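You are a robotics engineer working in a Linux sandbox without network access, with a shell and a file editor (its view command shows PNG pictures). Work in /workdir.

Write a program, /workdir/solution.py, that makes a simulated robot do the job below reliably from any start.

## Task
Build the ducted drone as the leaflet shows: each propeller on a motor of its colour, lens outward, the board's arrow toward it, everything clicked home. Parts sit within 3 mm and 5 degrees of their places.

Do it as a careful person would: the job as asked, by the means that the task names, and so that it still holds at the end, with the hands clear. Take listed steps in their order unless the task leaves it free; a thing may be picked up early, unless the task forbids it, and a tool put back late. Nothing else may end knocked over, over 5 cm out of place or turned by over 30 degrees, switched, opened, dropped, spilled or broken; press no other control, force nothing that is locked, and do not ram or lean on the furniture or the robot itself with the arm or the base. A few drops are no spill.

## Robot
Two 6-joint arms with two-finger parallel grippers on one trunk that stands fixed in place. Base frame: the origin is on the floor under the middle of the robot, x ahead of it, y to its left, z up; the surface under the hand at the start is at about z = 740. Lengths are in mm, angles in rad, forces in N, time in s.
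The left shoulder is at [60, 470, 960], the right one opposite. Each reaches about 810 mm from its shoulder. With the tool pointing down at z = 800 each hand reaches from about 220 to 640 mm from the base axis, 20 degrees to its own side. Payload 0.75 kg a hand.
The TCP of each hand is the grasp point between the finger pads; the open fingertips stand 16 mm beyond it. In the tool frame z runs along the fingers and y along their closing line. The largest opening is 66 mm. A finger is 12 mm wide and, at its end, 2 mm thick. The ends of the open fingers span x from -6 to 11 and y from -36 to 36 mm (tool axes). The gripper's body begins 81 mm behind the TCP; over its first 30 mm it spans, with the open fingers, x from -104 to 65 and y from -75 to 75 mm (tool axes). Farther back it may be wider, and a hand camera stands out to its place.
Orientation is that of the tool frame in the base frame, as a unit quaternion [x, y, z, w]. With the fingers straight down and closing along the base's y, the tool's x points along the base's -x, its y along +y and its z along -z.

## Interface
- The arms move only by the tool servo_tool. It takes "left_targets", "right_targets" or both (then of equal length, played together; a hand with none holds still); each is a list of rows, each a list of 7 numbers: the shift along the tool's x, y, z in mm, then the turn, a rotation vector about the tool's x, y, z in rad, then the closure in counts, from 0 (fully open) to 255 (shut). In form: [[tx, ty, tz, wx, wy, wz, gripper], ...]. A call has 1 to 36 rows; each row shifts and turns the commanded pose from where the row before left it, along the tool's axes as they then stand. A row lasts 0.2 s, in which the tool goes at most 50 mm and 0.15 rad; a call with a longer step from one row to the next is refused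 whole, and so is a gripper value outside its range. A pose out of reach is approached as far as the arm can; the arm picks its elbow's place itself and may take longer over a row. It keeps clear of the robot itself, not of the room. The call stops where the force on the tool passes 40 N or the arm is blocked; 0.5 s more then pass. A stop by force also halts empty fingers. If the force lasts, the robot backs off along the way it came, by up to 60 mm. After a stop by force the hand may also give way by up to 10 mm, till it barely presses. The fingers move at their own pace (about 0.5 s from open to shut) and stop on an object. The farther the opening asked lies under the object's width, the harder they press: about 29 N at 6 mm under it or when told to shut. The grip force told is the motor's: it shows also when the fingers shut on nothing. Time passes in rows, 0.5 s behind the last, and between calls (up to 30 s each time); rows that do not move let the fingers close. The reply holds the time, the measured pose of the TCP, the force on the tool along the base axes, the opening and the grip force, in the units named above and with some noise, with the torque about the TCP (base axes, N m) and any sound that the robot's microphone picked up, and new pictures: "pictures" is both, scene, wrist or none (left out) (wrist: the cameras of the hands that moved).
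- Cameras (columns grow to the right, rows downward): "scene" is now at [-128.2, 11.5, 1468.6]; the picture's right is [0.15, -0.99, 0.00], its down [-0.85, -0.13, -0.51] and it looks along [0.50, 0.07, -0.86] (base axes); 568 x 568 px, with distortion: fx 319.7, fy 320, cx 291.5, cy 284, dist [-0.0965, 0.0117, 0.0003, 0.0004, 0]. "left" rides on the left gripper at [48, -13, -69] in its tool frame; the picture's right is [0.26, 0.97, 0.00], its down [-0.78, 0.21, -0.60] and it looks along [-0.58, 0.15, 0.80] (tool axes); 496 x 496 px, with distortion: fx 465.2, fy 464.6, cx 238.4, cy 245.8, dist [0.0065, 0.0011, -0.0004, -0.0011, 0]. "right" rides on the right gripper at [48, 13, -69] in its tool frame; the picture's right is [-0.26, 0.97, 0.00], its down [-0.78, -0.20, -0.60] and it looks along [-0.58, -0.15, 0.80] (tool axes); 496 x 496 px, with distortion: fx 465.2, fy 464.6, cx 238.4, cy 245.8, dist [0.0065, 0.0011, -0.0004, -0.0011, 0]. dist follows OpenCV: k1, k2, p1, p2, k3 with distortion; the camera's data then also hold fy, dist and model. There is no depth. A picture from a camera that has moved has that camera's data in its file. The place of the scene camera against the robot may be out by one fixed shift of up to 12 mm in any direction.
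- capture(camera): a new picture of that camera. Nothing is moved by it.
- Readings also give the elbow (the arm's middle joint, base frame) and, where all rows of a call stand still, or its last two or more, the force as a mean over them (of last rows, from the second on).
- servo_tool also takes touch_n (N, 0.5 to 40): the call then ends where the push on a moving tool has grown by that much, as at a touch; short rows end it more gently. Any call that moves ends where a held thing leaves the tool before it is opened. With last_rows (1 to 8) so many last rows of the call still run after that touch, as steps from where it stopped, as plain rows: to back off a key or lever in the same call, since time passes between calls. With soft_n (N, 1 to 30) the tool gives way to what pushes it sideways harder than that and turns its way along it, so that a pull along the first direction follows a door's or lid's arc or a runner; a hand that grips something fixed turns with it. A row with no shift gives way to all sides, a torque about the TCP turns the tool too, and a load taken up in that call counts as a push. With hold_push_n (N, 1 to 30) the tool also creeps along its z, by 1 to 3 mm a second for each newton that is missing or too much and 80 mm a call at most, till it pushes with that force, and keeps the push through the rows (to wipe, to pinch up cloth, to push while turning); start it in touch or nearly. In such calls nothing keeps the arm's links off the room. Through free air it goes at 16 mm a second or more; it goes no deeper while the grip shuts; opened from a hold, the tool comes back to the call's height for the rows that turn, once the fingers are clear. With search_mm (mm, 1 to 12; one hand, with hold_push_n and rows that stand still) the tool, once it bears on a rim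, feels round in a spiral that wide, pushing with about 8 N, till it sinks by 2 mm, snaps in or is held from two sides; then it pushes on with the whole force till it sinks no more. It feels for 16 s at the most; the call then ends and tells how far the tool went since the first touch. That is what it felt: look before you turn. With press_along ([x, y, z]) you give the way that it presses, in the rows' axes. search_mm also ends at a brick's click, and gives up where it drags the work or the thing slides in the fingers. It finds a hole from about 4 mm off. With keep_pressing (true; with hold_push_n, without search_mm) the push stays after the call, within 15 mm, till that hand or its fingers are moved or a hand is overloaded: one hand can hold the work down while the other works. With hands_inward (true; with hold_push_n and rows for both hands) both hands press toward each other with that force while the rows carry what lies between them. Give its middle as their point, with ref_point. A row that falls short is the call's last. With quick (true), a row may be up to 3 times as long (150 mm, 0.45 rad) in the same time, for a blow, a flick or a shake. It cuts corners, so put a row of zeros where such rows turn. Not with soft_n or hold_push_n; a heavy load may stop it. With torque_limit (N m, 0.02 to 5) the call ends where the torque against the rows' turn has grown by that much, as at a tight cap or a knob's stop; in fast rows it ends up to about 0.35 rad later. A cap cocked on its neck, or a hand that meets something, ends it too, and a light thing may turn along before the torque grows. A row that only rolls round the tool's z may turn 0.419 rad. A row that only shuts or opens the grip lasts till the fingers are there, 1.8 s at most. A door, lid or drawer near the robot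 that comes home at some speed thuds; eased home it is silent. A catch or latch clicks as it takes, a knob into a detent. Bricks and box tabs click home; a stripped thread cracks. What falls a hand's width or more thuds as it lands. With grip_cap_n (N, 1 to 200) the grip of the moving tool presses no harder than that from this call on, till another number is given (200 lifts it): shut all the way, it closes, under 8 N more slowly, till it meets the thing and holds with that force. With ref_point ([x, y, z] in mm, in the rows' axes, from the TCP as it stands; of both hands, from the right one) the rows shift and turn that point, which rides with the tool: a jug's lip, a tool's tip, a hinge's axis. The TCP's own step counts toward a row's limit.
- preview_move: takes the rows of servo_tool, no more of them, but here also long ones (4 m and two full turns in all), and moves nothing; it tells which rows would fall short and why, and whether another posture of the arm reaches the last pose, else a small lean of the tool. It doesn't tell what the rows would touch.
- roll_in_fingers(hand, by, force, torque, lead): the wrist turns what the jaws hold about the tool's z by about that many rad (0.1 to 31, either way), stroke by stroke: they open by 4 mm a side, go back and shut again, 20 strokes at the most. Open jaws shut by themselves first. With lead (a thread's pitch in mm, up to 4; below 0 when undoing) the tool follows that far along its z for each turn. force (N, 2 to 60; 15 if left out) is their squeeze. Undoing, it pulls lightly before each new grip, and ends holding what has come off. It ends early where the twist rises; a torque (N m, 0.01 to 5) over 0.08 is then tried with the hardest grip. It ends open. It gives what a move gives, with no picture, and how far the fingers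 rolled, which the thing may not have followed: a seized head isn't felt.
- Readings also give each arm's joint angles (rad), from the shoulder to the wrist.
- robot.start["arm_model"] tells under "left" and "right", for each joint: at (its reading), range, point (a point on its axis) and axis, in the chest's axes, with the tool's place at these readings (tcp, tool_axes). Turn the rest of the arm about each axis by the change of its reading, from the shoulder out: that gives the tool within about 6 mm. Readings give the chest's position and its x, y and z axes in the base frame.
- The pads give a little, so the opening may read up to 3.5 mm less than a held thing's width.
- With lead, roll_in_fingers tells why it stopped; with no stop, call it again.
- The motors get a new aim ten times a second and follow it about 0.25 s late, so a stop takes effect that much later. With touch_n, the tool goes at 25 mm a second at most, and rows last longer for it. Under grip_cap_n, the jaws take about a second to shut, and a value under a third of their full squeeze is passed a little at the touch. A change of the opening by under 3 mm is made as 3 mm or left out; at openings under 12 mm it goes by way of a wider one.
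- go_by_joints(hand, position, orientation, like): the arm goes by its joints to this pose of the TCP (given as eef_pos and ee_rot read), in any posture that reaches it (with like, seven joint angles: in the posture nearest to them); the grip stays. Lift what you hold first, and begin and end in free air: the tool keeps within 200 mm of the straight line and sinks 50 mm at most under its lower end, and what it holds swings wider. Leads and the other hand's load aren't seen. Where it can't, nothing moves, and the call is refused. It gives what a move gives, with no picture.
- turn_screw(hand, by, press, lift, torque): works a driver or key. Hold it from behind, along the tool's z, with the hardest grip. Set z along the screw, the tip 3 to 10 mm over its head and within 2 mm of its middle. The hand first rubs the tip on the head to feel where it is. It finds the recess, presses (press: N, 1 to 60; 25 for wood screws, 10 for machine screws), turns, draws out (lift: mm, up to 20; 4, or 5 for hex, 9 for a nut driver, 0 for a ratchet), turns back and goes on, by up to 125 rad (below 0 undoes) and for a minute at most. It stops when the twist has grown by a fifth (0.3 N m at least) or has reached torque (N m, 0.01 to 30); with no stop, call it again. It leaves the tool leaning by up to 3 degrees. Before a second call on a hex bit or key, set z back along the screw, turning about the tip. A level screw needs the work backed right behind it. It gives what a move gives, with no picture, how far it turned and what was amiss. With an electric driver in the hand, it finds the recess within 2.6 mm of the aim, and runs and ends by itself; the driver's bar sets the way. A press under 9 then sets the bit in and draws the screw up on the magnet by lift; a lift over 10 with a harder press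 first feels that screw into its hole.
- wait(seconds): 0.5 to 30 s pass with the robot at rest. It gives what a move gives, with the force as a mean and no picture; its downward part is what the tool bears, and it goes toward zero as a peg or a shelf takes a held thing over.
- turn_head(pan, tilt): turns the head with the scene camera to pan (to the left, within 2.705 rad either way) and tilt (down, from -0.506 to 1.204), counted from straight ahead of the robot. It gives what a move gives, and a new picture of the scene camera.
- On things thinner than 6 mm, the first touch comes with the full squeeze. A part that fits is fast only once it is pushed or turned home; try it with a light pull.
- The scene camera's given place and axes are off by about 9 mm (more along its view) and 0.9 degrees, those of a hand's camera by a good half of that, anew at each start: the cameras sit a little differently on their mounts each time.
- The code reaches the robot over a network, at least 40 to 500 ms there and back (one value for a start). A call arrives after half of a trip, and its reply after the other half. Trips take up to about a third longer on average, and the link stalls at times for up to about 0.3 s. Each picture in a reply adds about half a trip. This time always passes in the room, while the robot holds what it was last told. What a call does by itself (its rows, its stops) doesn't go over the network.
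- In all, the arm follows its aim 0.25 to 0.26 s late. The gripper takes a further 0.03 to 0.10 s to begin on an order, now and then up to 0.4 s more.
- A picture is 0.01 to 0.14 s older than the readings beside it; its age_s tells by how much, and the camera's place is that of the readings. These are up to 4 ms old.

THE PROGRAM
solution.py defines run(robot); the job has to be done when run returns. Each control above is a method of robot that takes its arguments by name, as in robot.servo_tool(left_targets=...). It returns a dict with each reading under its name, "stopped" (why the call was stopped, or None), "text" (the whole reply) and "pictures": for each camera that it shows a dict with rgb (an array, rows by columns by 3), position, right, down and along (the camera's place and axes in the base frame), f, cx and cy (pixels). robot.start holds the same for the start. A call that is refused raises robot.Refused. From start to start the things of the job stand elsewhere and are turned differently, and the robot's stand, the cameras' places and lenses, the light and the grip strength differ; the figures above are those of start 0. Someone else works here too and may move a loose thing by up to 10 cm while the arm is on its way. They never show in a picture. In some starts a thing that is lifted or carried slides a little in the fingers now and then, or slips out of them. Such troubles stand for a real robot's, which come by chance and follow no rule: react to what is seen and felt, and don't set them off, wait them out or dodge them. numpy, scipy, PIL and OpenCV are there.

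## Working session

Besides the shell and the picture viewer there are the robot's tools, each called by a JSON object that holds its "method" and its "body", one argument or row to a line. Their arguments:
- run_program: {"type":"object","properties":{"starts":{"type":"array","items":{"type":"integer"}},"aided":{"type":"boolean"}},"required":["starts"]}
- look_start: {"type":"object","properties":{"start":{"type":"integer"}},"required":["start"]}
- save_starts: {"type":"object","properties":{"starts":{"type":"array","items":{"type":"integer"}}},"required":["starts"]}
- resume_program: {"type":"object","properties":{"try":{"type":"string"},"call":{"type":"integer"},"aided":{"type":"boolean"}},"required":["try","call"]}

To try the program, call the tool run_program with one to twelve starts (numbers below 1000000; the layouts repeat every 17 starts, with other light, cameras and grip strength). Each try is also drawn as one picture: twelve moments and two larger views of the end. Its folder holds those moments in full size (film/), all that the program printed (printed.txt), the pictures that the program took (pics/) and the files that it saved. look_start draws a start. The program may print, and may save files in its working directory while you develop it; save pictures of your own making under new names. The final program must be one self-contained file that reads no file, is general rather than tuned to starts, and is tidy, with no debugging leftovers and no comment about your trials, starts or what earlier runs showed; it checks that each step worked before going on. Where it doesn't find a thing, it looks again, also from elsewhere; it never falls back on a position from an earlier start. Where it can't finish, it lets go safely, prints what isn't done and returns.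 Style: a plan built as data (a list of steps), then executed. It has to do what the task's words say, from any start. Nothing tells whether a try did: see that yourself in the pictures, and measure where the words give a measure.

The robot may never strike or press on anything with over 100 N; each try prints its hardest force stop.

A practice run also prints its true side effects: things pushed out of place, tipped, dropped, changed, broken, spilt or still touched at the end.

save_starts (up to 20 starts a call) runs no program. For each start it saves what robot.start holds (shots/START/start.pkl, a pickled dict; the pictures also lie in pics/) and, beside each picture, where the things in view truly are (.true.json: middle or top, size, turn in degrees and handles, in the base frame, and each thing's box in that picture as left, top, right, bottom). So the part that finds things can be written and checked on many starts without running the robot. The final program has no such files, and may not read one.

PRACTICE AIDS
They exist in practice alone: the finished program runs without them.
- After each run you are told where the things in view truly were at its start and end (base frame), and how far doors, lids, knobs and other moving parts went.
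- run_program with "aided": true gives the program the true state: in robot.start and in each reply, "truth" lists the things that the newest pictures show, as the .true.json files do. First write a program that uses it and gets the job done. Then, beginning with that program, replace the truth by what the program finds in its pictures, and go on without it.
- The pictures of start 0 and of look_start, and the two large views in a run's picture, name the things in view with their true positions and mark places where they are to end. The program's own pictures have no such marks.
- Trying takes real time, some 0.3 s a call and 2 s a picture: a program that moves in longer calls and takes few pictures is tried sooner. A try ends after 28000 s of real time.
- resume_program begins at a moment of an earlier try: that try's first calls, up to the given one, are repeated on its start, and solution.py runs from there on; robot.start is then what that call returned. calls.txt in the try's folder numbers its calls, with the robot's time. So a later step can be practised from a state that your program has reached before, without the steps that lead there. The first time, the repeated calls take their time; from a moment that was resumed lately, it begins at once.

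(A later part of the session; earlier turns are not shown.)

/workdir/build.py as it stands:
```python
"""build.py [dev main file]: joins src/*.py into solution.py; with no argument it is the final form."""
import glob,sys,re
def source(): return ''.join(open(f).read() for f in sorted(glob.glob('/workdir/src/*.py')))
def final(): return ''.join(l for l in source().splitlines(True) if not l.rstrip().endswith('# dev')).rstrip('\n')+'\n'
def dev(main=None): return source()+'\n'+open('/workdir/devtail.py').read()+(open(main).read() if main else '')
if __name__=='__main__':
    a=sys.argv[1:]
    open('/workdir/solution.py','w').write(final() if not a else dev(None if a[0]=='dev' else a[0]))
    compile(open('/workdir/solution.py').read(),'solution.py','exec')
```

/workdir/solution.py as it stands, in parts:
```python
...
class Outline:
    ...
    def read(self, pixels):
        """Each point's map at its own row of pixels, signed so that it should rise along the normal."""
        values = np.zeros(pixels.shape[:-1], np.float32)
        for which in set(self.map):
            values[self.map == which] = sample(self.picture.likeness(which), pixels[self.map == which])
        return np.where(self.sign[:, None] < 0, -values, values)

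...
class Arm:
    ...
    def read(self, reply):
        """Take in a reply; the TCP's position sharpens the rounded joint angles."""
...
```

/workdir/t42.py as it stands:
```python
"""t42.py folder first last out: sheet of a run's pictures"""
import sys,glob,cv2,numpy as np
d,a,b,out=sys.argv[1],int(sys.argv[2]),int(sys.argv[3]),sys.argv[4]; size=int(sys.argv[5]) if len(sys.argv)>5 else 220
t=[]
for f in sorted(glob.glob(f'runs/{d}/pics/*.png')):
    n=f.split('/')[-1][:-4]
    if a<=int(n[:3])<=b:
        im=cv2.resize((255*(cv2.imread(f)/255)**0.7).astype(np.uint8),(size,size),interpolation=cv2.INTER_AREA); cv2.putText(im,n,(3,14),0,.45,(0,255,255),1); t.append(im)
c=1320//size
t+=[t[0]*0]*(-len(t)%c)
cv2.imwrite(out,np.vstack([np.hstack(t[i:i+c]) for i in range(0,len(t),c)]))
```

{"method": "run_program", "body": {
  "starts": [166,160,163]
}}

```text
start 166: the program ran to its end; ended at 161 s after 64 calls; force stops 0; side effects: none; picture: runs/037_start166/film.png
truly, at the start (base frame, mm): ducted drone chassis middle [532.0, 47.0, 753.0], turned 16.0 degrees; flight board middle [454.0, -150.0, 756.0], turned -90.0 degrees; duct middle [378.0, 394.0, 757.0], turned -87.0 degrees; small green propeller middle [338.0, -160.0, 758.0], turned -90.0 degrees; duct middle [496.0, 400.0, 757.0], turned -87.0 degrees; small pink propeller middle [386.0, -160.0, 758.0], turned -90.0 degrees; duct middle [384.0, 276.0, 757.0], turned -87.0 degrees; small pink propeller middle [338.0, -264.0, 758.0], turned -90.0 degrees; duct middle [502.0, 282.0, 757.0], turned -87.0 degrees; small green propeller middle [386.0, -264.0, 758.0], turned -90.0 degrees; nose camera middle [468.0, -219.0, 758.0], turned -110.0 degrees; tail antenna middle [293.0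, -111.0, 748.0], turned 175.0 degrees; canopy middle [534.0, -164.0, 758.0], turned -90.0 degrees; clip-in battery middle [713.0, -215.0, 752.0], turned 16.0 degrees; small parts tray middle [450.0, -212.0, 749.0], turned -90.0 degrees; duct tray middle [440.0, 338.0, 745.0], turned -87.0 degrees
truly, at the end (base frame, mm): ducted drone chassis middle [335.0, 11.0, 753.0], turned 2.0 degrees; flight board middle [336.0, 12.0, 750.0], turned 2.0 degrees; duct middle [378.0, 394.0, 757.0], turned -87.0 degrees; small green propeller middle [338.0, -160.0, 758.0], turned -90.0 degrees; duct middle [496.0, 400.0, 757.0], turned -87.0 degrees; small pink propeller middle [386.0, -160.0, 758.0], turned -90.0 degrees; duct middle [384.0, 276.0, 757.0], turned -87.0 degrees; small pink propeller middle [338.0, -264.0, 758.0], turned -90.0 degrees; duct middle [502.0, 282.0, 757.0], turned -87.0 degrees; small green propeller middle [386.0, -264.0, 758.0], turned -90.0 degrees; nose camera middle [468.0, -219.0, 758.0], turned -110.0 degrees; tail antenna middle [293.0, -111.0, 748.0], turned 175.0 degrees; canopy middle [534.0, -164.0, 758.0], turned -90.0 degrees; clip-in battery middle [713.0, -215.0, 752.0], turned 16.0 degrees; duct tray middle [440.0, 338.0, 745.0], turned -87.0 degrees; small parts tray middle [450.0, -212.0, 749.0], turned -90.0 degrees
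placed (340.5 21.1 740.1) yaw -88.5 tilt 0.0 motor to edge 46
pushed out (309.2 20.8 740.0) yaw -88.4 tilt 0.0
True then (340.4 9.3 740.1) yaw -88.2 tilt 0.0

start 160: the program ran to its end; ended at 248 s after 67 calls; force stops 0; side effects: none; picture: runs/037_start160/film.png
truly, at the start (base frame, mm): ducted drone chassis middle [537.0, 36.0, 753.0], turned 180.0 degrees; flight board middle [496.0, -164.0, 756.0], turned -95.0 degrees; duct middle [428.0, 390.0, 757.0], turned 172.0 degrees; small green propeller middle [380.0, -164.0, 758.0], turned -95.0 degrees; duct middle [548.0, 373.0, 757.0], turned -100.0 degrees; small pink propeller middle [427.0, -168.0, 758.0], turned -95.0 degrees; duct middle [445.0, 255.0, 757.0], turned -92.0 degrees; small pink propeller middle [370.0, -268.0, 758.0], turned -95.0 degrees; duct middle [563.0, 251.0, 757.0], turned -92.0 degrees; small green propeller middle [418.0, -272.0, 758.0], turned -95.0 degrees; nose camera middle [486.0, -230.0, 758.0], turned -95.0 degrees; tail antenna middle [482.0, -92.0, 748.0], turned -81.0 degrees; canopy middle [574.0, -150.0, 758.0], turned 90.0 degrees; clip-in battery middle [671.0, -134.0, 752.0], turned -15.0 degrees; small parts tray middle [487.0, -226.0, 749.0], turned -95.0 degrees; duct tray middle [505.0, 312.0, 745.0], turned -92.0 degrees
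truly, at the end (base frame, mm): ducted drone chassis middle [409.0, 13.0, 753.0], turned -180.0 degrees; flight board middle [408.0, 13.0, 750.0], turned -180.0 degrees; duct middle [428.0, 390.0, 757.0], turned 172.0 degrees; small green propeller middle [380.0, -164.0, 758.0], turned -95.0 degrees; duct middle [548.0, 373.0, 757.0], turned -100.0 degrees; small pink propeller middle [427.0, -168.0, 758.0], turned -95.0 degrees; duct middle [445.0, 255.0, 757.0], turned -92.0 degrees; small pink propeller middle [370.0, -268.0, 758.0], turned -95.0 degrees; duct middle [563.0, 251.0, 757.0], turned -92.0 degrees; small green propeller middle [418.0, -272.0, 758.0], turned -95.0 degrees; nose camera middle [486.0, -230.0, 758.0], turned -95.0 degrees; tail antenna middle [482.0, -92.0, 748.0], turned -81.0 degrees; canopy middle [574.0, -150.0, 758.0], turned 90.0 degrees; clip-in battery middle [671.0, -134.0, 752.0], turned -15.0 degrees; duct tray middle [505.0, 312.0, 745.0], turned -92.0 degrees; small parts tray middle [487.0, -226.0, 749.0], turned -95.0 degrees
placed (410.7 11.5 740.1) yaw 90.1 tilt 0.0 motor to edge 42
pushed out (382.7 9.4 740.0) yaw 90.1 tilt 0.0
True then (411.1 10.4 740.1) yaw 90.2 tilt 0.0

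start 163: the program crashed; ended at 88 s after 25 calls; force stops 0; side effects: none; picture: runs/037_start163/film.png
truly, at the start (base frame, mm): ducted drone chassis middle [467.0, 12.0, 753.0], turned -94.0 degrees; flight board middle [404.0, -200.0, 756.0], turned -90.0 degrees; duct middle [338.0, 374.0, 757.0], turned 6.0 degrees; small green propeller middle [288.0, -210.0, 758.0], turned -90.0 degrees; duct middle [460.0, 361.0, 757.0], turned -90.0 degrees; small pink propeller middle [336.0, -210.0, 758.0], turned -90.0 degrees; duct middle [342.0, 264.0, 757.0], turned 176.0 degrees; small pink propeller middle [288.0, -314.0, 758.0], turned -90.0 degrees; duct middle [461.0, 243.0, 757.0], turned -90.0 degrees; small green propeller middle [336.0, -314.0, 758.0], turned -90.0 degrees; nose camera middle [431.0, -345.0, 758.0], turned -105.0 degrees; tail antenna middle [309.0, -148.0, 752.0], turned -4.0 degrees; canopy middle [484.0, -214.0, 758.0], turned -90.0 degrees; clip-in battery middle [590.0, -172.0, 752.0], turned 32.0 degrees; small parts tray middle [400.0, -262.0, 749.0], turned -90.0 degrees; duct tray middle [401.0, 302.0, 745.0], turned -90.0 degrees
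truly, at the end (base frame, mm): ducted drone chassis middle [378.0, 26.0, 753.0], turned -92.0 degrees; flight board middle [404.0, -200.0, 756.0], turned -90.0 degrees; duct middle [338.0, 374.0, 757.0], turned 6.0 degrees; small green propeller middle [288.0, -210.0, 758.0], turned -90.0 degrees; duct middle [460.0, 361.0, 757.0], turned -90.0 degrees; small pink propeller middle [336.0, -210.0, 758.0], turned -90.0 degrees; duct middle [342.0, 264.0, 757.0], turned 176.0 degrees; small pink propeller middle [288.0, -314.0, 758.0], turned -90.0 degrees; duct middle [461.0, 243.0, 757.0], turned -90.0 degrees; small green propeller middle [336.0, -314.0, 758.0], turned -90.0 degrees; nose camera middle [431.0, -345.0, 758.0], turned -105.0 degrees; tail antenna middle [309.0, -148.0, 752.0], turned -4.0 degrees; canopy middle [484.0, -214.0, 758.0], turned -90.0 degrees; small parts tray middle [400.0, -262.0, 749.0], turned -90.0 degrees; duct tray middle [401.0, 302.0, 745.0], turned -90.0 degrees; ducted drone leaflet middle [785.0, -56.0, 873.0], turned -79.0 degrees
placed (320.0 10.9 740.0) yaw 177.3 tilt 0.0 motor to edge 56
Traceback (most recent call last):
  File "solution.py", line 2281, in run
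    b.slide(b.chooser.transfer(c, CHASSIS.grasps, [flat(14 - room) @ c.pose]))
    ~~~~~~~^^^^^^^^^^^^^^^^^^^^^^^^^^^^^^^^^^^^^^^^^^^^^^^^^^^^^^^^^^^^^^^^^^^
  File "solution.py", line 1941, in slide
    self.grip(arm, chassis, grasp)
    ~~~~~~~~~^^^^^^^^^^^^^^^^^^^^^
  File "solution.py", line 1840, in grip
    check()
    ~~~~~^^
  File "solution.py", line 1830, in check
    self.see(arm, thing)
    ~~~~~~~~^^^^^^^^^^^^
  File "solution.py", line 1810, in see
    raise Setback(f'the {thing.name} is not where it was')
<run_path>.Setback: the chassis is not where it was
```

```bash
cd /workdir && python build.py && cp solution.py old/final_038.py && diff old/final_034.py solution.py; grep -cE "note\(|DEBUG|OPT|report|CALLS|traceback|DEG\b|describe|open\(|# dev" solution.py; awk 'length>120' solution.py | wc -l; python - <<'EOF'
import ast,re
s=open('/workdir/solution.py').read(); t=ast.parse(s)
names=[n.name for n in ast.walk(t) if isinstance(n,(ast.FunctionDef,ast.ClassDef))]+[x.id for n in t.body if isinstance(n,ast.Assign) for tg in n.targets for x in ast.walk(tg) if isinstance(x,ast.Name)]
print('used once:',[n for n in set(names) if len(re.findall(r'\b'+n+r'\b',s))<2])
EOF
```

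```text
1633c1633,1636
<         """Where to slide the chassis: the transfer, how much easier it makes the work, and what lies in the way."""
---
>         """Where to slide the chassis: the transfer, what it gains, what lies in the way and the points swept.
> 
>         The gain is in ease of reach, and in getting the motors away from the table's edge, where pressing would tip it.
>         """
1651a1655
>         costs[-1] += 4 * max(42 - self.free_map([])[cells(discs[0, 0])].min(), 0)
0
0
used once: ['__getitem__', '__len__']
```

{"method": "run_program", "body": {
  "starts": [178,179,180,181,182,183,184,185,186,187,188,189]
}}

```text
start 178: the program ran to its end; ended at 1025 s after 370 calls; force stops 0; side effects: none; picture: runs/038_start178/film.png
truly, at the start (base frame, mm): ducted drone chassis middle [516.0, 8.0, 753.0], turned -17.0 degrees; flight board middle [454.0, -200.0, 756.0], turned -90.0 degrees; duct middle [361.0, 354.0, 757.0], turned 97.0 degrees; small green propeller middle [338.0, -210.0, 758.0], turned -90.0 degrees; duct middle [497.0, 366.0, 757.0], turned -86.0 degrees; small pink propeller middle [386.0, -210.0, 758.0], turned -90.0 degrees; duct middle [388.0, 240.0, 757.0], turned -86.0 degrees; small pink propeller middle [338.0, -314.0, 758.0], turned -90.0 degrees; duct middle [506.0, 249.0, 757.0], turned -86.0 degrees; small green propeller middle [386.0, -314.0, 758.0], turned -90.0 degrees; nose camera middle [295.0, -353.0, 754.0], turned 99.0 degrees; tail antenna middle [363.0, -388.0, 748.0], turned -94.0 degrees; canopy middle [666.0, -198.0, 753.0], turned 151.0 degrees; clip-in battery middle [522.0, -317.0, 757.0], turned -68.0 degrees; small parts tray middle [450.0, -262.0, 749.0], turned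 -90.0 degrees; duct tray middle [443.0, 303.0, 745.0], turned -86.0 degrees
truly, at the end (base frame, mm): ducted drone chassis middle [361.0, 3.0, 753.0], turned -16.0 degrees; duct middle [436.0, 30.0, 759.0], turned -30.0 degrees; small green propeller middle [436.0, 30.0, 764.0], turned -135.0 degrees; duct middle [410.0, -60.0, 759.0], turned 95.0 degrees; small pink propeller middle [410.0, -60.0, 764.0], turned -139.0 degrees; duct middle [313.0, 65.0, 759.0], turned -118.0 degrees; small pink propeller middle [313.0, 65.0, 764.0], turned -122.0 degrees; duct middle [287.0, -25.0, 759.0], turned 124.0 degrees; small green propeller middle [287.0, -25.0, 764.0], turned -120.0 degrees; nose camera middle [344.0, -56.0, 760.0], turned -16.0 degrees; tail antenna middle [377.0, 56.0, 775.0], turned -46.0 degrees; canopy middle [361.0, 3.0, 760.0], turned 164.0 degrees; clip-in battery middle [361.0, 2.0, 778.0], turned -16.0 degrees; duct tray middle [443.0, 303.0, 745.0], turned -86.0 degrees; small parts tray middle [450.0, -262.0, 749.0], turned -90.0 degrees
The drone is built.

start 179: the program ran to its end; ended at 1003 s after 363 calls; force stops 0; side effects: none; picture: runs/038_start179/film.png
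truly, at the start (base frame, mm): ducted drone chassis middle [502.0, 80.0, 753.0], turned -88.0 degrees; flight board middle [441.0, -151.0, 756.0], turned -78.0 degrees; duct middle [394.0, 421.0, 757.0], turned -101.0 degrees; small green propeller middle [330.0, -184.0, 758.0], turned -78.0 degrees; duct middle [509.0, 398.0, 757.0], turned -101.0 degrees; small pink propeller middle [377.0, -174.0, 758.0], turned -78.0 degrees; duct middle [371.0, 305.0, 757.0], turned -101.0 degrees; small pink propeller middle [351.0, -286.0, 758.0], turned -78.0 degrees; duct middle [487.0, 282.0, 757.0], turned -101.0 degrees; small green propeller middle [398.0, -276.0, 758.0], turned -78.0 degrees; nose camera middle [501.0, -230.0, 758.0], turned 27.0 degrees; tail antenna middle [523.0, -281.0, 753.0], turned 1.0 degrees; canopy middle [500.0, -131.0, 758.0], turned 12.0 degrees; clip-in battery middle [612.0, -80.0, 752.0], turned -17.0 degrees; small parts tray middle [450.0, -212.0, 749.0], turned -78.0 degrees; duct tray middle [440.0, 352.0, 745.0], turned -101.0 degrees
truly, at the end (base frame, mm): ducted drone chassis middle [355.0, 19.0, 753.0], turned -91.0 degrees; duct middle [401.0, -46.0, 759.0], turned 108.0 degrees; small green propeller middle [401.0, -46.0, 764.0], turned -136.0 degrees; duct middle [307.0, -45.0, 759.0], turned 152.0 degrees; small pink propeller middle [307.0, -45.0, 764.0], turned -122.0 degrees; duct middle [403.0, 82.0, 759.0], turned 166.0 degrees; small pink propeller middle [403.0, 82.0, 764.0], turned -136.0 degrees; duct middle [309.0, 83.0, 759.0], turned -134.0 degrees; small green propeller middle [309.0, 83.0, 764.0], turned -120.0 degrees; nose camera middle [294.0, 19.0, 760.0], turned -92.0 degrees; tail antenna middle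 [411.0, 18.0, 775.0], turned -25.0 degrees; canopy middle [355.0, 18.0, 760.0], turned -91.0 degrees; clip-in battery middle [355.0, 18.0, 778.0], turned -91.0 degrees; duct tray middle [440.0, 352.0, 745.0], turned -101.0 degrees; small parts tray middle [449.0, -212.0, 749.0], turned -78.0 degrees
The drone is built.

start 180: the program ran to its end; ended at 1366 s after 387 calls; force stops 0; side effects: none; picture: runs/038_start180/film.png
truly, at the start (base frame, mm): ducted drone chassis middle [467.0, 12.0, 753.0], turned -94.0 degrees; flight board middle [404.0, -200.0, 756.0], turned -90.0 degrees; duct middle [338.0, 374.0, 757.0], turned 6.0 degrees; small green propeller middle [288.0, -210.0, 758.0], turned -90.0 degrees; duct middle [460.0, 361.0, 757.0], turned -90.0 degrees; small pink propeller middle [336.0, -210.0, 758.0], turned -90.0 degrees; duct middle [342.0, 264.0, 757.0], turned 176.0 degrees; small pink propeller middle [288.0, -314.0, 758.0], turned -90.0 degrees; duct middle [461.0, 243.0, 757.0], turned -90.0 degrees; small green propeller middle [336.0, -314.0, 758.0], turned -90.0 degrees; nose camera middle [431.0, -345.0, 758.0], turned -105.0 degrees; tail antenna middle [309.0, -148.0, 752.0], turned -4.0 degrees; canopy middle [484.0, -214.0, 758.0], turned -90.0 degrees; clip-in battery middle [590.0, -172.0, 752.0], turned 32.0 degrees; small parts tray middle [400.0, -262.0, 749.0], turned -90.0 degrees; duct tray middle [401.0, 302.0, 745.0], turned -90.0 degrees
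truly, at the end (base frame, mm): ducted drone chassis middle [330.0, -13.0, 753.0], turned -81.0 degrees; duct middle [386.0, -70.0, 759.0], turned -96.0 degrees; small green propeller middle [386.0, -70.0, 764.0], turned -126.0 degrees; duct middle [293.0, -84.0, 759.0], turned 134.0 degrees; small pink propeller middle [293.0, -84.0, 764.0], turned -127.0 degrees; duct middle [366.0, 57.0, 759.0], turned 106.0 degrees; small pink propeller middle [366.0, 57.0, 764.0], turned 53.0 degrees; duct middle [273.0, 42.0, 759.0], turned 17.0 degrees; small green propeller middle [273.0, 42.0, 764.0], turned -125.0 degrees; nose camera middle [270.0, -23.0, 760.0], turned -81.0 degrees; tail antenna middle [385.0, -5.0, 775.0], turned 151.0 degrees; canopy middle [330.0, -14.0, 760.0], turned -81.0 degrees; clip-in battery middle [330.0, -14.0, 778.0], turned 99.0 degrees; duct tray middle [401.0, 302.0, 745.0], turned -90.0 degrees; small parts tray middle [401.0, -264.0, 749.0], turned -89.0 degrees
Setback on the way to fit duct 3: the left arm cannot reach
Setback on the way to fit duct 3: the hand cannot take the duct 3 to its seat as it holds it
The drone is built.

start 181: the program ran to its end; ended at 881 s after 382 calls; force stops 0; side effects: none; picture: runs/038_start181/film.png
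truly, at the start (base frame, mm): ducted drone chassis middle [568.0, 27.0, 753.0], turned -82.0 degrees; flight board middle [500.0, -213.0, 756.0], turned -92.0 degrees; duct middle [435.0, 375.0, 757.0], turned -96.0 degrees; small green propeller middle [384.0, -219.0, 758.0], turned -92.0 degrees; duct middle [548.0, 382.0, 757.0], turned 7.0 degrees; small pink propeller middle [432.0, -220.0, 758.0], turned -92.0 degrees; duct middle [424.0, 257.0, 757.0], turned -96.0 degrees; small pink propeller middle [381.0, -323.0, 758.0], turned -92.0 degrees; duct middle [541.0, 246.0, 757.0], turned -96.0 degrees; small green propeller middle [429.0, -324.0, 758.0], turned -92.0 degrees; nose camera middle [495.0, -300.0, 758.0], turned 125.0 degrees; tail antenna middle [429.0, -139.0, 748.0], turned -83.0 degrees; canopy middle [599.0, -211.0, 758.0], turned 91.0 degrees; clip-in battery middle [588.0, -303.0, 757.0], turned -19.0 degrees; small parts tray middle [494.0, -274.0, 749.0], turned -92.0 degrees; duct tray middle [488.0, 310.0, 745.0], turned -96.0 degrees
truly, at the end (base frame, mm): ducted drone chassis middle [385.0, -2.0, 753.0], turned -82.0 degrees; duct middle [347.0, -72.0, 759.0], turned 165.0 degrees; small green propeller middle [440.0, -59.0, 764.0], turned -127.0 degrees; duct middle [329.0, 55.0, 759.0], turned -50.0 degrees; small pink propeller middle [347.0, -72.0, 764.0], turned -127.0 degrees; duct middle [422.0, 68.0, 759.0], turned -179.0 degrees; small pink propeller middle [422.0, 68.0, 764.0], turned -127.0 degrees; duct middle [440.0, -59.0, 759.0], turned -149.0 degrees; small green propeller middle [329.0, 55.0, 764.0], turned -126.0 degrees; nose camera middle [325.0, -11.0, 760.0], turned -82.0 degrees; tail antenna middle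 [440.0, 6.0, 775.0], turned 0.0 degrees; canopy middle [385.0, -2.0, 760.0], turned 98.0 degrees; clip-in battery middle [385.0, -2.0, 778.0], turned -82.0 degrees; duct tray middle [488.0, 310.0, 745.0], turned -96.0 degrees; small parts tray middle [494.0, -274.0, 749.0], turned -92.0 degrees
Setback on the way to slide the chassis within easy reach: the chassis is not where it was
Setback on the way to fit duct 3: the duct 3 is not where it was
The drone is built.

start 182: the program ran to its end; ended at 958 s after 373 calls; force stops 0; side effects: none; picture: runs/038_start182/film.png
truly, at the start (base frame, mm): ducted drone chassis middle [499.0, -38.0, 753.0], turned 180.0 degrees; flight board middle [454.0, -250.0, 756.0], turned -90.0 degrees; duct middle [367.0, 283.0, 757.0], turned -75.0 degrees; small green propeller middle [338.0, -260.0, 758.0], turned -90.0 degrees; duct middle [482.0, 313.0, 757.0], turned -75.0 degrees; small pink propeller middle [386.0, -260.0, 758.0], turned -90.0 degrees; duct middle [398.0, 169.0, 757.0], turned -75.0 degrees; small pink propeller middle [338.0, -364.0, 758.0], turned -90.0 degrees; duct middle [512.0, 199.0, 757.0], turned -75.0 degrees; small green propeller middle [386.0, -364.0, 758.0], turned -90.0 degrees; nose camera middle [502.0, -310.0, 758.0], turned -69.0 degrees; tail antenna middle [512.0, -437.0, 748.0], turned -97.0 degrees; canopy middle [537.0, -245.0, 758.0], turned 77.0 degrees; clip-in battery middle [660.0, -268.0, 752.0], turned -15.0 degrees; small parts tray middle [450.0, -312.0, 749.0], turned -90.0 degrees; duct tray middle [440.0, 241.0, 745.0], turned -75.0 degrees
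truly, at the end (base frame, mm): ducted drone chassis middle [356.0, -12.0, 753.0], turned 179.0 degrees; duct middle [291.0, -58.0, 759.0], turned 106.0 degrees; small green propeller middle [291.0, -58.0, 764.0], turned -121.0 degrees; duct middle [293.0, 36.0, 759.0], turned -31.0 degrees; small pink propeller middle [293.0, 36.0, 764.0], turned -110.0 degrees; duct middle [419.0, -60.0, 759.0], turned -105.0 degrees; small pink propeller middle [419.0, -60.0, 764.0], turned -138.0 degrees; duct middle [421.0, 34.0, 759.0], turned -177.0 degrees; small green propeller middle [421.0, 34.0, 764.0], turned -120.0 degrees; nose camera middle [357.0, 49.0, 760.0], turned 179.0 degrees; tail antenna middle [355.0, -68.0, 775.0], turned -38.0 degrees; canopy middle [356.0, -12.0, 760.0], turned 179.0 degrees; clip-in battery middle [356.0, -12.0, 779.0], turned -2.0 degrees; small parts tray middle [448.0, -312.0, 749.0], turned -90.0 degrees; duct tray middle [440.0, 241.0, 745.0], turned -75.0 degrees
Setback on the way to slide the chassis within easy reach: the chassis is not where it was
Setback on the way to fit duct 4: the left arm cannot reach
The drone is built.

start 183: the program ran to its end; ended at 985 s after 369 calls; force stops 0; side effects: none; picture: runs/038_start183/film.png
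truly, at the start (base frame, mm): ducted drone chassis middle [532.0, 47.0, 753.0], turned 17.0 degrees; flight board middle [454.0, -150.0, 756.0], turned -90.0 degrees; duct middle [378.0, 394.0, 757.0], turned -87.0 degrees; small green propeller middle [338.0, -160.0, 758.0], turned -90.0 degrees; duct middle [496.0, 400.0, 757.0], turned -87.0 degrees; small pink propeller middle [386.0, -160.0, 758.0], turned -90.0 degrees; duct middle [384.0, 276.0, 757.0], turned -87.0 degrees; small pink propeller middle [338.0, -264.0, 758.0], turned -90.0 degrees; duct middle [502.0, 282.0, 757.0], turned -87.0 degrees; small green propeller middle [386.0, -264.0, 758.0], turned -90.0 degrees; nose camera middle [469.0, -219.0, 758.0], turned -109.0 degrees; tail antenna middle [293.0, -111.0, 748.0], turned 175.0 degrees; canopy middle [534.0, -164.0, 758.0], turned -90.0 degrees; clip-in battery middle [713.0, -215.0, 752.0], turned 16.0 degrees; small parts tray middle [450.0, -212.0, 749.0], turned -90.0 degrees; duct tray middle [440.0, 338.0, 745.0], turned -87.0 degrees
truly, at the end (base frame, mm): ducted drone chassis middle [355.0, 5.0, 753.0], turned 1.0 degrees; duct middle [419.0, 53.0, 759.0], turned 153.0 degrees; small green propeller middle [419.0, 53.0, 764.0], turned -119.0 degrees; duct middle [420.0, -41.0, 759.0], turned 103.0 degrees; small pink propeller middle [420.0, -41.0, 764.0], turned -137.0 degrees; duct middle [291.0, 52.0, 759.0], turned -24.0 degrees; small pink propeller middle [291.0, 52.0, 764.0], turned -120.0 degrees; duct middle [292.0, -42.0, 759.0], turned -136.0 degrees; small green propeller middle [292.0, -42.0, 764.0], turned -119.0 degrees; nose camera middle [356.0, -55.0, 760.0], turned 1.0 degrees; tail antenna middle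 [355.0, 61.0, 775.0], turned 141.0 degrees; canopy middle [355.0, 5.0, 760.0], turned 1.0 degrees; clip-in battery middle [355.0, 5.0, 778.0], turned 1.0 degrees; duct tray middle [440.0, 338.0, 745.0], turned -87.0 degrees; small parts tray middle [451.0, -211.0, 749.0], turned -90.0 degrees
Setback on the way to fit the antenna: the right arm was stopped: right hand out of reach, approached as far as the arm can
Setback on the way to fit the antenna: the right arm was stopped: right hand out of reach, approached as far as the arm can
Setback on the way to fit the antenna: the right arm was stopped: right hand out of reach, approached as far as the arm can
Setback on the way to fit duct 2: the duct 2 is not where it was
The drone is built.

start 184: the program ran to its end; ended at 873 s after 364 calls; force stops 0; side effects: none; picture: runs/038_start184/film.png
truly, at the start (base frame, mm): ducted drone chassis middle [481.0, -9.0, 753.0], turned -99.0 degrees; flight board middle [454.0, -200.0, 756.0], turned -90.0 degrees; duct middle [387.0, 328.0, 757.0], turned -87.0 degrees; small green propeller middle [338.0, -210.0, 758.0], turned -90.0 degrees; duct middle [504.0, 334.0, 757.0], turned -87.0 degrees; small pink propeller middle [386.0, -210.0, 758.0], turned -90.0 degrees; duct middle [372.0, 209.0, 757.0], turned -117.0 degrees; small pink propeller middle [338.0, -314.0, 758.0], turned -90.0 degrees; duct middle [510.0, 216.0, 757.0], turned -87.0 degrees; small green propeller middle [386.0, -314.0, 758.0], turned -90.0 degrees; nose camera middle [282.0, -270.0, 753.0], turned -144.0 degrees; tail antenna middle [474.0, -387.0, 748.0], turned -111.0 degrees; canopy middle [541.0, -290.0, 758.0], turned -37.0 degrees; clip-in battery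 middle [711.0, -299.0, 752.0], turned 111.0 degrees; small parts tray middle [450.0, -262.0, 749.0], turned -90.0 degrees; duct tray middle [448.0, 272.0, 745.0], turned -87.0 degrees
truly, at the end (base frame, mm): ducted drone chassis middle [366.0, -5.0, 753.0], turned -67.0 degrees; duct middle [434.0, -47.0, 759.0], turned 161.0 degrees; small green propeller middle [434.0, -47.0, 764.0], turned -126.0 degrees; duct middle [348.0, -83.0, 759.0], turned -139.0 degrees; small pink propeller middle [348.0, -83.0, 764.0], turned -129.0 degrees; duct middle [385.0, 72.0, 759.0], turned -172.0 degrees; small pink propeller middle [385.0, 72.0, 764.0], turned -129.0 degrees; duct middle [298.0, 35.0, 759.0], turned -109.0 degrees; small green propeller middle [298.0, 35.0, 764.0], turned -110.0 degrees; nose camera middle [310.0, -29.0, 760.0], turned -67.0 degrees; tail antenna middle [418.0, 16.0, 775.0], turned 13.0 degrees; canopy middle [366.0, -6.0, 760.0], turned -67.0 degrees; clip-in battery middle [366.0, -6.0, 779.0], turned 113.0 degrees; small parts tray middle [450.0, -262.0, 749.0], turned -90.0 degrees; duct tray middle [448.0, 272.0, 745.0], turned -87.0 degrees
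The drone is built.

start 185: the program ran to its end; ended at 852 s after 386 calls; force stops 0; side effects: none; picture: runs/038_start185/film.png
truly, at the start (base frame, mm): ducted drone chassis middle [516.0, 13.0, 753.0], turned 163.0 degrees; flight board middle [445.0, -198.0, 756.0], turned -88.0 degrees; duct middle [391.0, 411.0, 757.0], turned -94.0 degrees; small green propeller middle [330.0, -213.0, 758.0], turned -88.0 degrees; duct middle [509.0, 403.0, 757.0], turned -94.0 degrees; small pink propeller middle [378.0, -211.0, 758.0], turned -88.0 degrees; duct middle [383.0, 293.0, 757.0], turned -94.0 degrees; small pink propeller middle [334.0, -317.0, 758.0], turned -88.0 degrees; duct middle [501.0, 285.0, 757.0], turned -94.0 degrees; small green propeller middle [382.0, -314.0, 758.0], turned -88.0 degrees; nose camera middle [444.0, -264.0, 758.0], turned -88.0 degrees; tail antenna middle [454.0, -302.0, 753.0], turned 11.0 degrees; canopy middle [651.0, -228.0, 753.0], turned -167.0 degrees; clip-in battery middle [528.0, -263.0, 757.0], turned 129.0 degrees; small parts tray middle [444.0, -260.0, 749.0], turned -88.0 degrees; duct tray middle [446.0, 348.0, 745.0], turned -94.0 degrees
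truly, at the end (base frame, mm): ducted drone chassis middle [349.0, -9.0, 753.0], turned 114.0 degrees; duct middle [280.0, 31.0, 759.0], turned 82.0 degrees; small green propeller middle [280.0, 31.0, 764.0], turned -125.0 degrees; duct middle [366.0, 69.0, 759.0], turned -145.0 degrees; small pink propeller middle [366.0, 69.0, 764.0], turned -127.0 degrees; duct middle [332.0, -86.0, 759.0], turned 171.0 degrees; small pink propeller middle [332.0, -86.0, 764.0], turned -127.0 degrees; duct middle [418.0, -48.0, 759.0], turned -159.0 degrees; small green propeller middle [418.0, -48.0, 764.0], turned -140.0 degrees; nose camera middle [405.0, 16.0, 760.0], turned 114.0 degrees; tail antenna middle [298.0, -31.0, 775.0], turned -86.0 degrees; canopy middle [349.0, -9.0, 760.0], turned 114.0 degrees; clip-in battery middle [349.0, -9.0, 778.0], turned 114.0 degrees; duct tray middle [446.0, 348.0, 745.0], turned -94.0 degrees; small parts tray middle [444.0, -260.0, 749.0], turned -88.0 degrees
The drone is built.

start 186: the program ran to its end; ended at 1066 s after 375 calls; force stops 0; side effects: none; picture: runs/038_start186/film.png
truly, at the start (base frame, mm): ducted drone chassis middle [455.0, 94.0, 753.0], turned -98.0 degrees; flight board middle [404.0, -100.0, 756.0], turned -90.0 degrees; duct middle [317.0, 435.0, 757.0], turned 81.0 degrees; small green propeller middle [288.0, -110.0, 758.0], turned -90.0 degrees; duct middle [450.0, 419.0, 757.0], turned -88.0 degrees; small pink propeller middle [336.0, -110.0, 758.0], turned -90.0 degrees; duct middle [336.0, 297.0, 757.0], turned -88.0 degrees; small pink propeller middle [288.0, -214.0, 758.0], turned -90.0 degrees; duct middle [454.0, 301.0, 757.0], turned -88.0 degrees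; small green propeller middle [336.0, -214.0, 758.0], turned -90.0 degrees; nose camera middle [241.0, -288.0, 753.0], turned 7.0 degrees; tail antenna middle [455.0, -158.0, 753.0], turned -47.0 degrees; canopy middle [484.0, -114.0, 758.0], turned -90.0 degrees; clip-in battery middle [609.0, -136.0, 752.0], turned -8.0 degrees; small parts tray middle [400.0, -162.0, 749.0], turned -90.0 degrees; duct tray middle [393.0, 358.0, 745.0], turned -88.0 degrees
truly, at the end (base frame, mm): ducted drone chassis middle [316.0, 78.0, 753.0], turned -67.0 degrees; duct middle [385.0, 37.0, 759.0], turned -62.0 degrees; small green propeller middle [385.0, 37.0, 764.0], turned -127.0 degrees; duct middle [298.0, 0.0, 759.0], turned -69.0 degrees; small pink propeller middle [298.0, 0.0, 764.0], turned -128.0 degrees; duct middle [334.0, 155.0, 759.0], turned -167.0 degrees; small pink propeller middle [334.0, 155.0, 764.0], turned -113.0 degrees; duct middle [248.0, 118.0, 759.0], turned 26.0 degrees; small green propeller middle [248.0, 118.0, 764.0], turned 129.0 degrees; nose camera middle [260.0, 53.0, 760.0], turned -66.0 degrees; tail antenna middle [368.0, 100.0, 775.0], turned -37.0 degrees; canopy middle [316.0, 77.0, 760.0], turned -67.0 degrees; clip-in battery middle [316.0, 77.0, 778.0], turned -67.0 degrees; duct tray middle [393.0, 358.0, 745.0], turned -88.0 degrees; small parts tray middle [400.0, -163.0, 749.0], turned -90.0 degrees
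Setback on the way to fit the battery: the right arm was stopped: stopped in row 5 (right hand): the held thing left the tool; the commanded pose is now the measured one
The drone is built.

start 187: the program ran to its end; ended at 875 s after 333 calls; force stops 0; side effects: none; picture: runs/038_start187/film.png
truly, at the start (base frame, mm): ducted drone chassis middle [485.0, 48.0, 753.0], turned -91.0 degrees; flight board middle [445.0, -141.0, 756.0], turned -90.0 degrees; duct middle [401.0, 405.0, 757.0], turned -107.0 degrees; small green propeller middle [330.0, -151.0, 758.0], turned -90.0 degrees; duct middle [514.0, 371.0, 757.0], turned -107.0 degrees; small pink propeller middle [378.0, -151.0, 758.0], turned -90.0 degrees; duct middle [367.0, 293.0, 757.0], turned -107.0 degrees; small pink propeller middle [330.0, -255.0, 758.0], turned -90.0 degrees; duct middle [480.0, 258.0, 757.0], turned -107.0 degrees; small green propeller middle [378.0, -255.0, 758.0], turned -90.0 degrees; nose camera middle [442.0, -207.0, 758.0], turned -90.0 degrees; tail antenna middle [295.0, -133.0, 753.0], turned 77.0 degrees; canopy middle [519.0, -172.0, 758.0], turned 88.0 degrees; clip-in battery middle [552.0, -239.0, 757.0], turned -164.0 degrees; small parts tray middle [442.0, -203.0, 749.0], turned -90.0 degrees; duct tray middle [441.0, 332.0, 745.0], turned -107.0 degrees
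truly, at the end (base frame, mm): ducted drone chassis middle [315.0, 28.0, 753.0], turned -86.0 degrees; duct middle [263.0, 88.0, 759.0], turned -30.0 degrees; small green propeller middle [367.0, -33.0, 764.0], turned -115.0 degrees; duct middle [273.0, -40.0, 759.0], turned -24.0 degrees; small pink propeller middle [273.0, -40.0, 764.0], turned -116.0 degrees; duct middle [357.0, 95.0, 759.0], turned 165.0 degrees; small pink propeller middle [357.0, 95.0, 764.0], turned -132.0 degrees; duct middle [367.0, -33.0, 759.0], turned -133.0 degrees; small green propeller middle [263.0, 88.0, 764.0], turned -55.0 degrees; nose camera middle [254.0, 23.0, 760.0], turned -86.0 degrees; tail antenna middle [371.0, 32.0, 775.0], turned 109.0 degrees; canopy middle [315.0, 27.0, 760.0], turned 94.0 degrees; clip-in battery middle [315.0, 27.0, 778.0], turned 94.0 degrees; duct tray middle [441.0, 332.0, 745.0], turned -107.0 degrees; small parts tray middle [441.0, -203.0, 749.0], turned -90.0 degrees
Setback on the way to slide the chassis within easy reach: the chassis is not where it was
The drone is built.

start 188: the program ran to its end; ended at 970 s after 338 calls; force stops 0; side effects: none; picture: runs/038_start188/film.png
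truly, at the start (base frame, mm): ducted drone chassis middle [432.0, 104.0, 753.0], turned -92.0 degrees; flight board middle [416.0, -102.0, 756.0], turned -98.0 degrees; duct middle [335.0, 424.0, 757.0], turned -92.0 degrees; small green propeller middle [300.0, -95.0, 758.0], turned -98.0 degrees; duct middle [446.0, 413.0, 757.0], turned 167.0 degrees; small pink propeller middle [347.0, -102.0, 758.0], turned -98.0 degrees; duct middle [335.0, 286.0, 757.0], turned 173.0 degrees; small pink propeller middle [285.0, -198.0, 758.0], turned -98.0 degrees; duct middle [448.0, 301.0, 757.0], turned -92.0 degrees; small green propeller middle [333.0, -205.0, 758.0], turned -98.0 degrees; nose camera middle [410.0, -188.0, 758.0], turned 128.0 degrees; tail antenna middle [388.0, -32.0, 748.0], turned 101.0 degrees; canopy middle [481.0, -162.0, 758.0], turned -6.0 degrees; clip-in battery middle [499.0, -244.0, 757.0], turned 88.0 degrees; small parts tray middle [403.0, -163.0, 749.0], turned -98.0 degrees; duct tray middle [392.0, 363.0, 745.0], turned -92.0 degrees
truly, at the end (base frame, mm): ducted drone chassis middle [326.0, 93.0, 753.0], turned -47.0 degrees; duct middle [249.0, 107.0, 759.0], turned -65.0 degrees; small green propeller middle [405.0, 78.0, 764.0], turned -45.0 degrees; duct middle [336.0, 14.0, 759.0], turned 105.0 degrees; small pink propeller middle [336.0, 14.0, 764.0], turned -123.0 degrees; duct middle [317.0, 171.0, 759.0], turned 138.0 degrees; small pink propeller middle [317.0, 171.0, 764.0], turned -107.0 degrees; duct middle [405.0, 78.0, 759.0], turned -76.0 degrees; small green propeller middle [249.0, 107.0, 764.0], turned 119.0 degrees; nose camera middle [283.0, 51.0, 760.0], turned -46.0 degrees; tail antenna middle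 [368.0, 131.0, 775.0], turned 1.0 degrees; canopy middle [327.0, 92.0, 760.0], turned -47.0 degrees; clip-in battery middle [327.0, 92.0, 778.0], turned 133.0 degrees; duct tray middle [391.0, 362.0, 745.0], turned -92.0 degrees; small parts tray middle [404.0, -162.0, 749.0], turned -98.0 degrees
The drone is built.

start 189: the program ran to its end; ended at 1129 s after 352 calls; force stops 0; side effects: none; picture: runs/038_start189/film.png
truly, at the start (base frame, mm): ducted drone chassis middle [426.0, 54.0, 753.0], turned -81.0 degrees; flight board middle [403.0, -160.0, 756.0], turned -93.0 degrees; duct middle [338.0, 418.0, 757.0], turned -95.0 degrees; small green propeller middle [287.0, -164.0, 758.0], turned -93.0 degrees; duct middle [455.0, 408.0, 757.0], turned -95.0 degrees; small pink propeller middle [335.0, -167.0, 758.0], turned -93.0 degrees; duct middle [311.0, 300.0, 757.0], turned -118.0 degrees; small pink propeller middle [282.0, -268.0, 758.0], turned -93.0 degrees; duct middle [445.0, 291.0, 757.0], turned -95.0 degrees; small green propeller middle [330.0, -270.0, 758.0], turned -93.0 degrees; nose camera middle [454.0, -275.0, 758.0], turned -175.0 degrees; tail antenna middle [348.0, -91.0, 748.0], turned -87.0 degrees; canopy middle [498.0, -165.0, 758.0], turned -135.0 degrees; clip-in battery middle [570.0, -286.0, 752.0], turned -55.0 degrees; small parts tray middle [396.0, -222.0, 749.0], turned -93.0 degrees; duct tray middle [392.0, 355.0, 745.0], turned -95.0 degrees
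truly, at the end (base frame, mm): ducted drone chassis middle [328.0, 28.0, 753.0], turned -85.0 degrees; duct middle [381.0, -31.0, 759.0], turned 107.0 degrees; small green propeller middle [381.0, -31.0, 764.0], turned -129.0 degrees; duct middle [288.0, -40.0, 759.0], turned -13.0 degrees; small pink propeller middle [288.0, -40.0, 764.0], turned -116.0 degrees; duct middle [369.0, 96.0, 759.0], turned 172.0 degrees; small pink propeller middle [369.0, 96.0, 764.0], turned 35.0 degrees; duct middle [275.0, 87.0, 759.0], turned 4.0 degrees; small green propeller middle [275.0, 87.0, 764.0], turned -113.0 degrees; nose camera middle [268.0, 22.0, 760.0], turned -84.0 degrees; tail antenna middle [384.0, 33.0, 775.0], turned 119.0 degrees; canopy middle [328.0, 28.0, 760.0], turned -84.0 degrees; clip-in battery middle [328.0, 28.0, 778.0], turned -85.0 degrees; duct tray middle [392.0, 355.0, 745.0], turned -95.0 degrees; small parts tray middle [395.0, -222.0, 749.0], turned -93.0 degrees
The drone is built.
```

```bash
cd /workdir && python - <<'EOF'
s=open('t40.py').read()
a=s.index('E={'); b=s.index('}\ntiles')
E='''E={
178:((361,3,-16),[(436,30),(410,-60),(313,65),(287,-25)],[(436,30),(287,-25)],[(410,-60),(313,65)],(344,-56,-16),(377,56),(361,3,164),(361,2,-16)),
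179:((355,19,-91),[(401,-46),(307,-45),(403,82),(309,83)],[(401,-46),(309,83)],[(307,-45),(403,82)],(294,19,-92),(411,18),(355,18,-91),(355,18,-91)),
180:((330,-13,-81),[(386,-70),(293,-84),(366,57),(273,42)],[(386,-70),(273,42)],[(293,-84),(366,57)],(270,-23,-81),(385,-5),(330,-14,-81),(330,-14,99)),
181:((385,-2,-82),[(347,-72),(329,55),(422,68),(440,-59)],[(440,-59),(329,55)],[(347,-72),(422,68)],(325,-11,-82),(440,6),(385,-2,98),(385,-2,-82)),
182:((356,-12,179),[(291,-58),(293,36),(419,-60),(421,34)],[(291,-58),(421,34)],[(293,36),(419,-60)],(357,49,179),(355,-68),(356,-12,179),(356,-12,-2)),
183:((355,5,1),[(419,53),(420,-41),(291,52),(292,-42)],[(419,53),(292,-42)],[(420,-41),(291,52)],(356,-55,1),(355,61),(355,5,1),(355,5,1)),
184:((366,-5,-67),[(434,-47),(348,-83),(385,72),(298,35)],[(434,-47),(298,35)],[(348,-83),(385,72)],(310,-29,-67),(418,16),(366,-6,-67),(366,-6,113)),
185:((349,-9,114),[(280,31),(366,69),(332,-86),(418,-48)],[(280,31),(418,-48)],[(366,69),(332,-86)],(405,16,114),(298,-31),(349,-9,114),(349,-9,114)),
186:((316,78,-67),[(385,37),(298,0),(334,155),(248,118)],[(385,37),(248,118)],[(298,0),(334,155)],(260,53,-66),(368,100),(316,77,-67),(316,77,-67)),
187:((315,28,-86),[(263,88),(273,-40),(357,95),(367,-33)],[(367,-33),(263,88)],[(273,-40),(357,95)],(254,23,-86),(371,32),(315,27,94),(315,27,94)),
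188:((326,93,-47),[(249,107),(336,14),(317,171),(405,78)],[(405,78),(249,107)],[(336,14),(317,171)],(283,51,-46),(368,131),(327,92,-47),(327,92,133)),
189:((328,28,-85),[(381,-31),(288,-40),(369,96),(275,87)],[(381,-31),(275,87)],[(288,-40),(369,96)],(268,22,-84),(384,33),(328,28,-84),(328,28,-85)),
'''
open('t41.py','w').write((s[:a]+E+s[b:]).replace('034_','038_'))
EOF
python t41.py; python t42.py 038_start186 340 400 v/c.png 188; python - <<'EOF'
import cv2,glob,numpy as np
t=[]
for s in range(178,190):
    f=sorted(glob.glob(f'/workdir/runs/038_start{s}/pics/*.png'))[-1]
    im=cv2.resize((255*(cv2.imread(f)/255)**0.7).astype(np.uint8),(220,220),interpolation=cv2.INTER_AREA); cv2.putText(im,f'{s} last',(3,14),0,.45,(0,255,255),1); t.append(im)
last=np.vstack([np.hstack(t[:6]),np.hstack(t[6:])]); b=cv2.imread('/workdir/v/boards.png')
cv2.imwrite('/workdir/v/a.png',np.vstack([cv2.resize(b,(1320,730)),last]))
EOF
```

```text
178 largest offset 1.0 mm, largest turn 0 deg
179 largest offset 1.1 mm, largest turn 1 deg
180 largest offset 1.2 mm, largest turn 0 deg
181 largest offset 0.7 mm, largest turn 0 deg
182 largest offset 0.2 mm, largest turn 1 deg
183 largest offset 1.4 mm, largest turn 0 deg
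184 largest offset 1.5 mm, largest turn 0 deg
185 largest offset 0.8 mm, largest turn 0 deg
186 largest offset 1.2 mm, largest turn 1 deg
187 largest offset 1.0 mm, largest turn 0 deg
188 largest offset 1.7 mm, largest turn 1 deg
189 largest offset 1.3 mm, largest turn 1 deg
```

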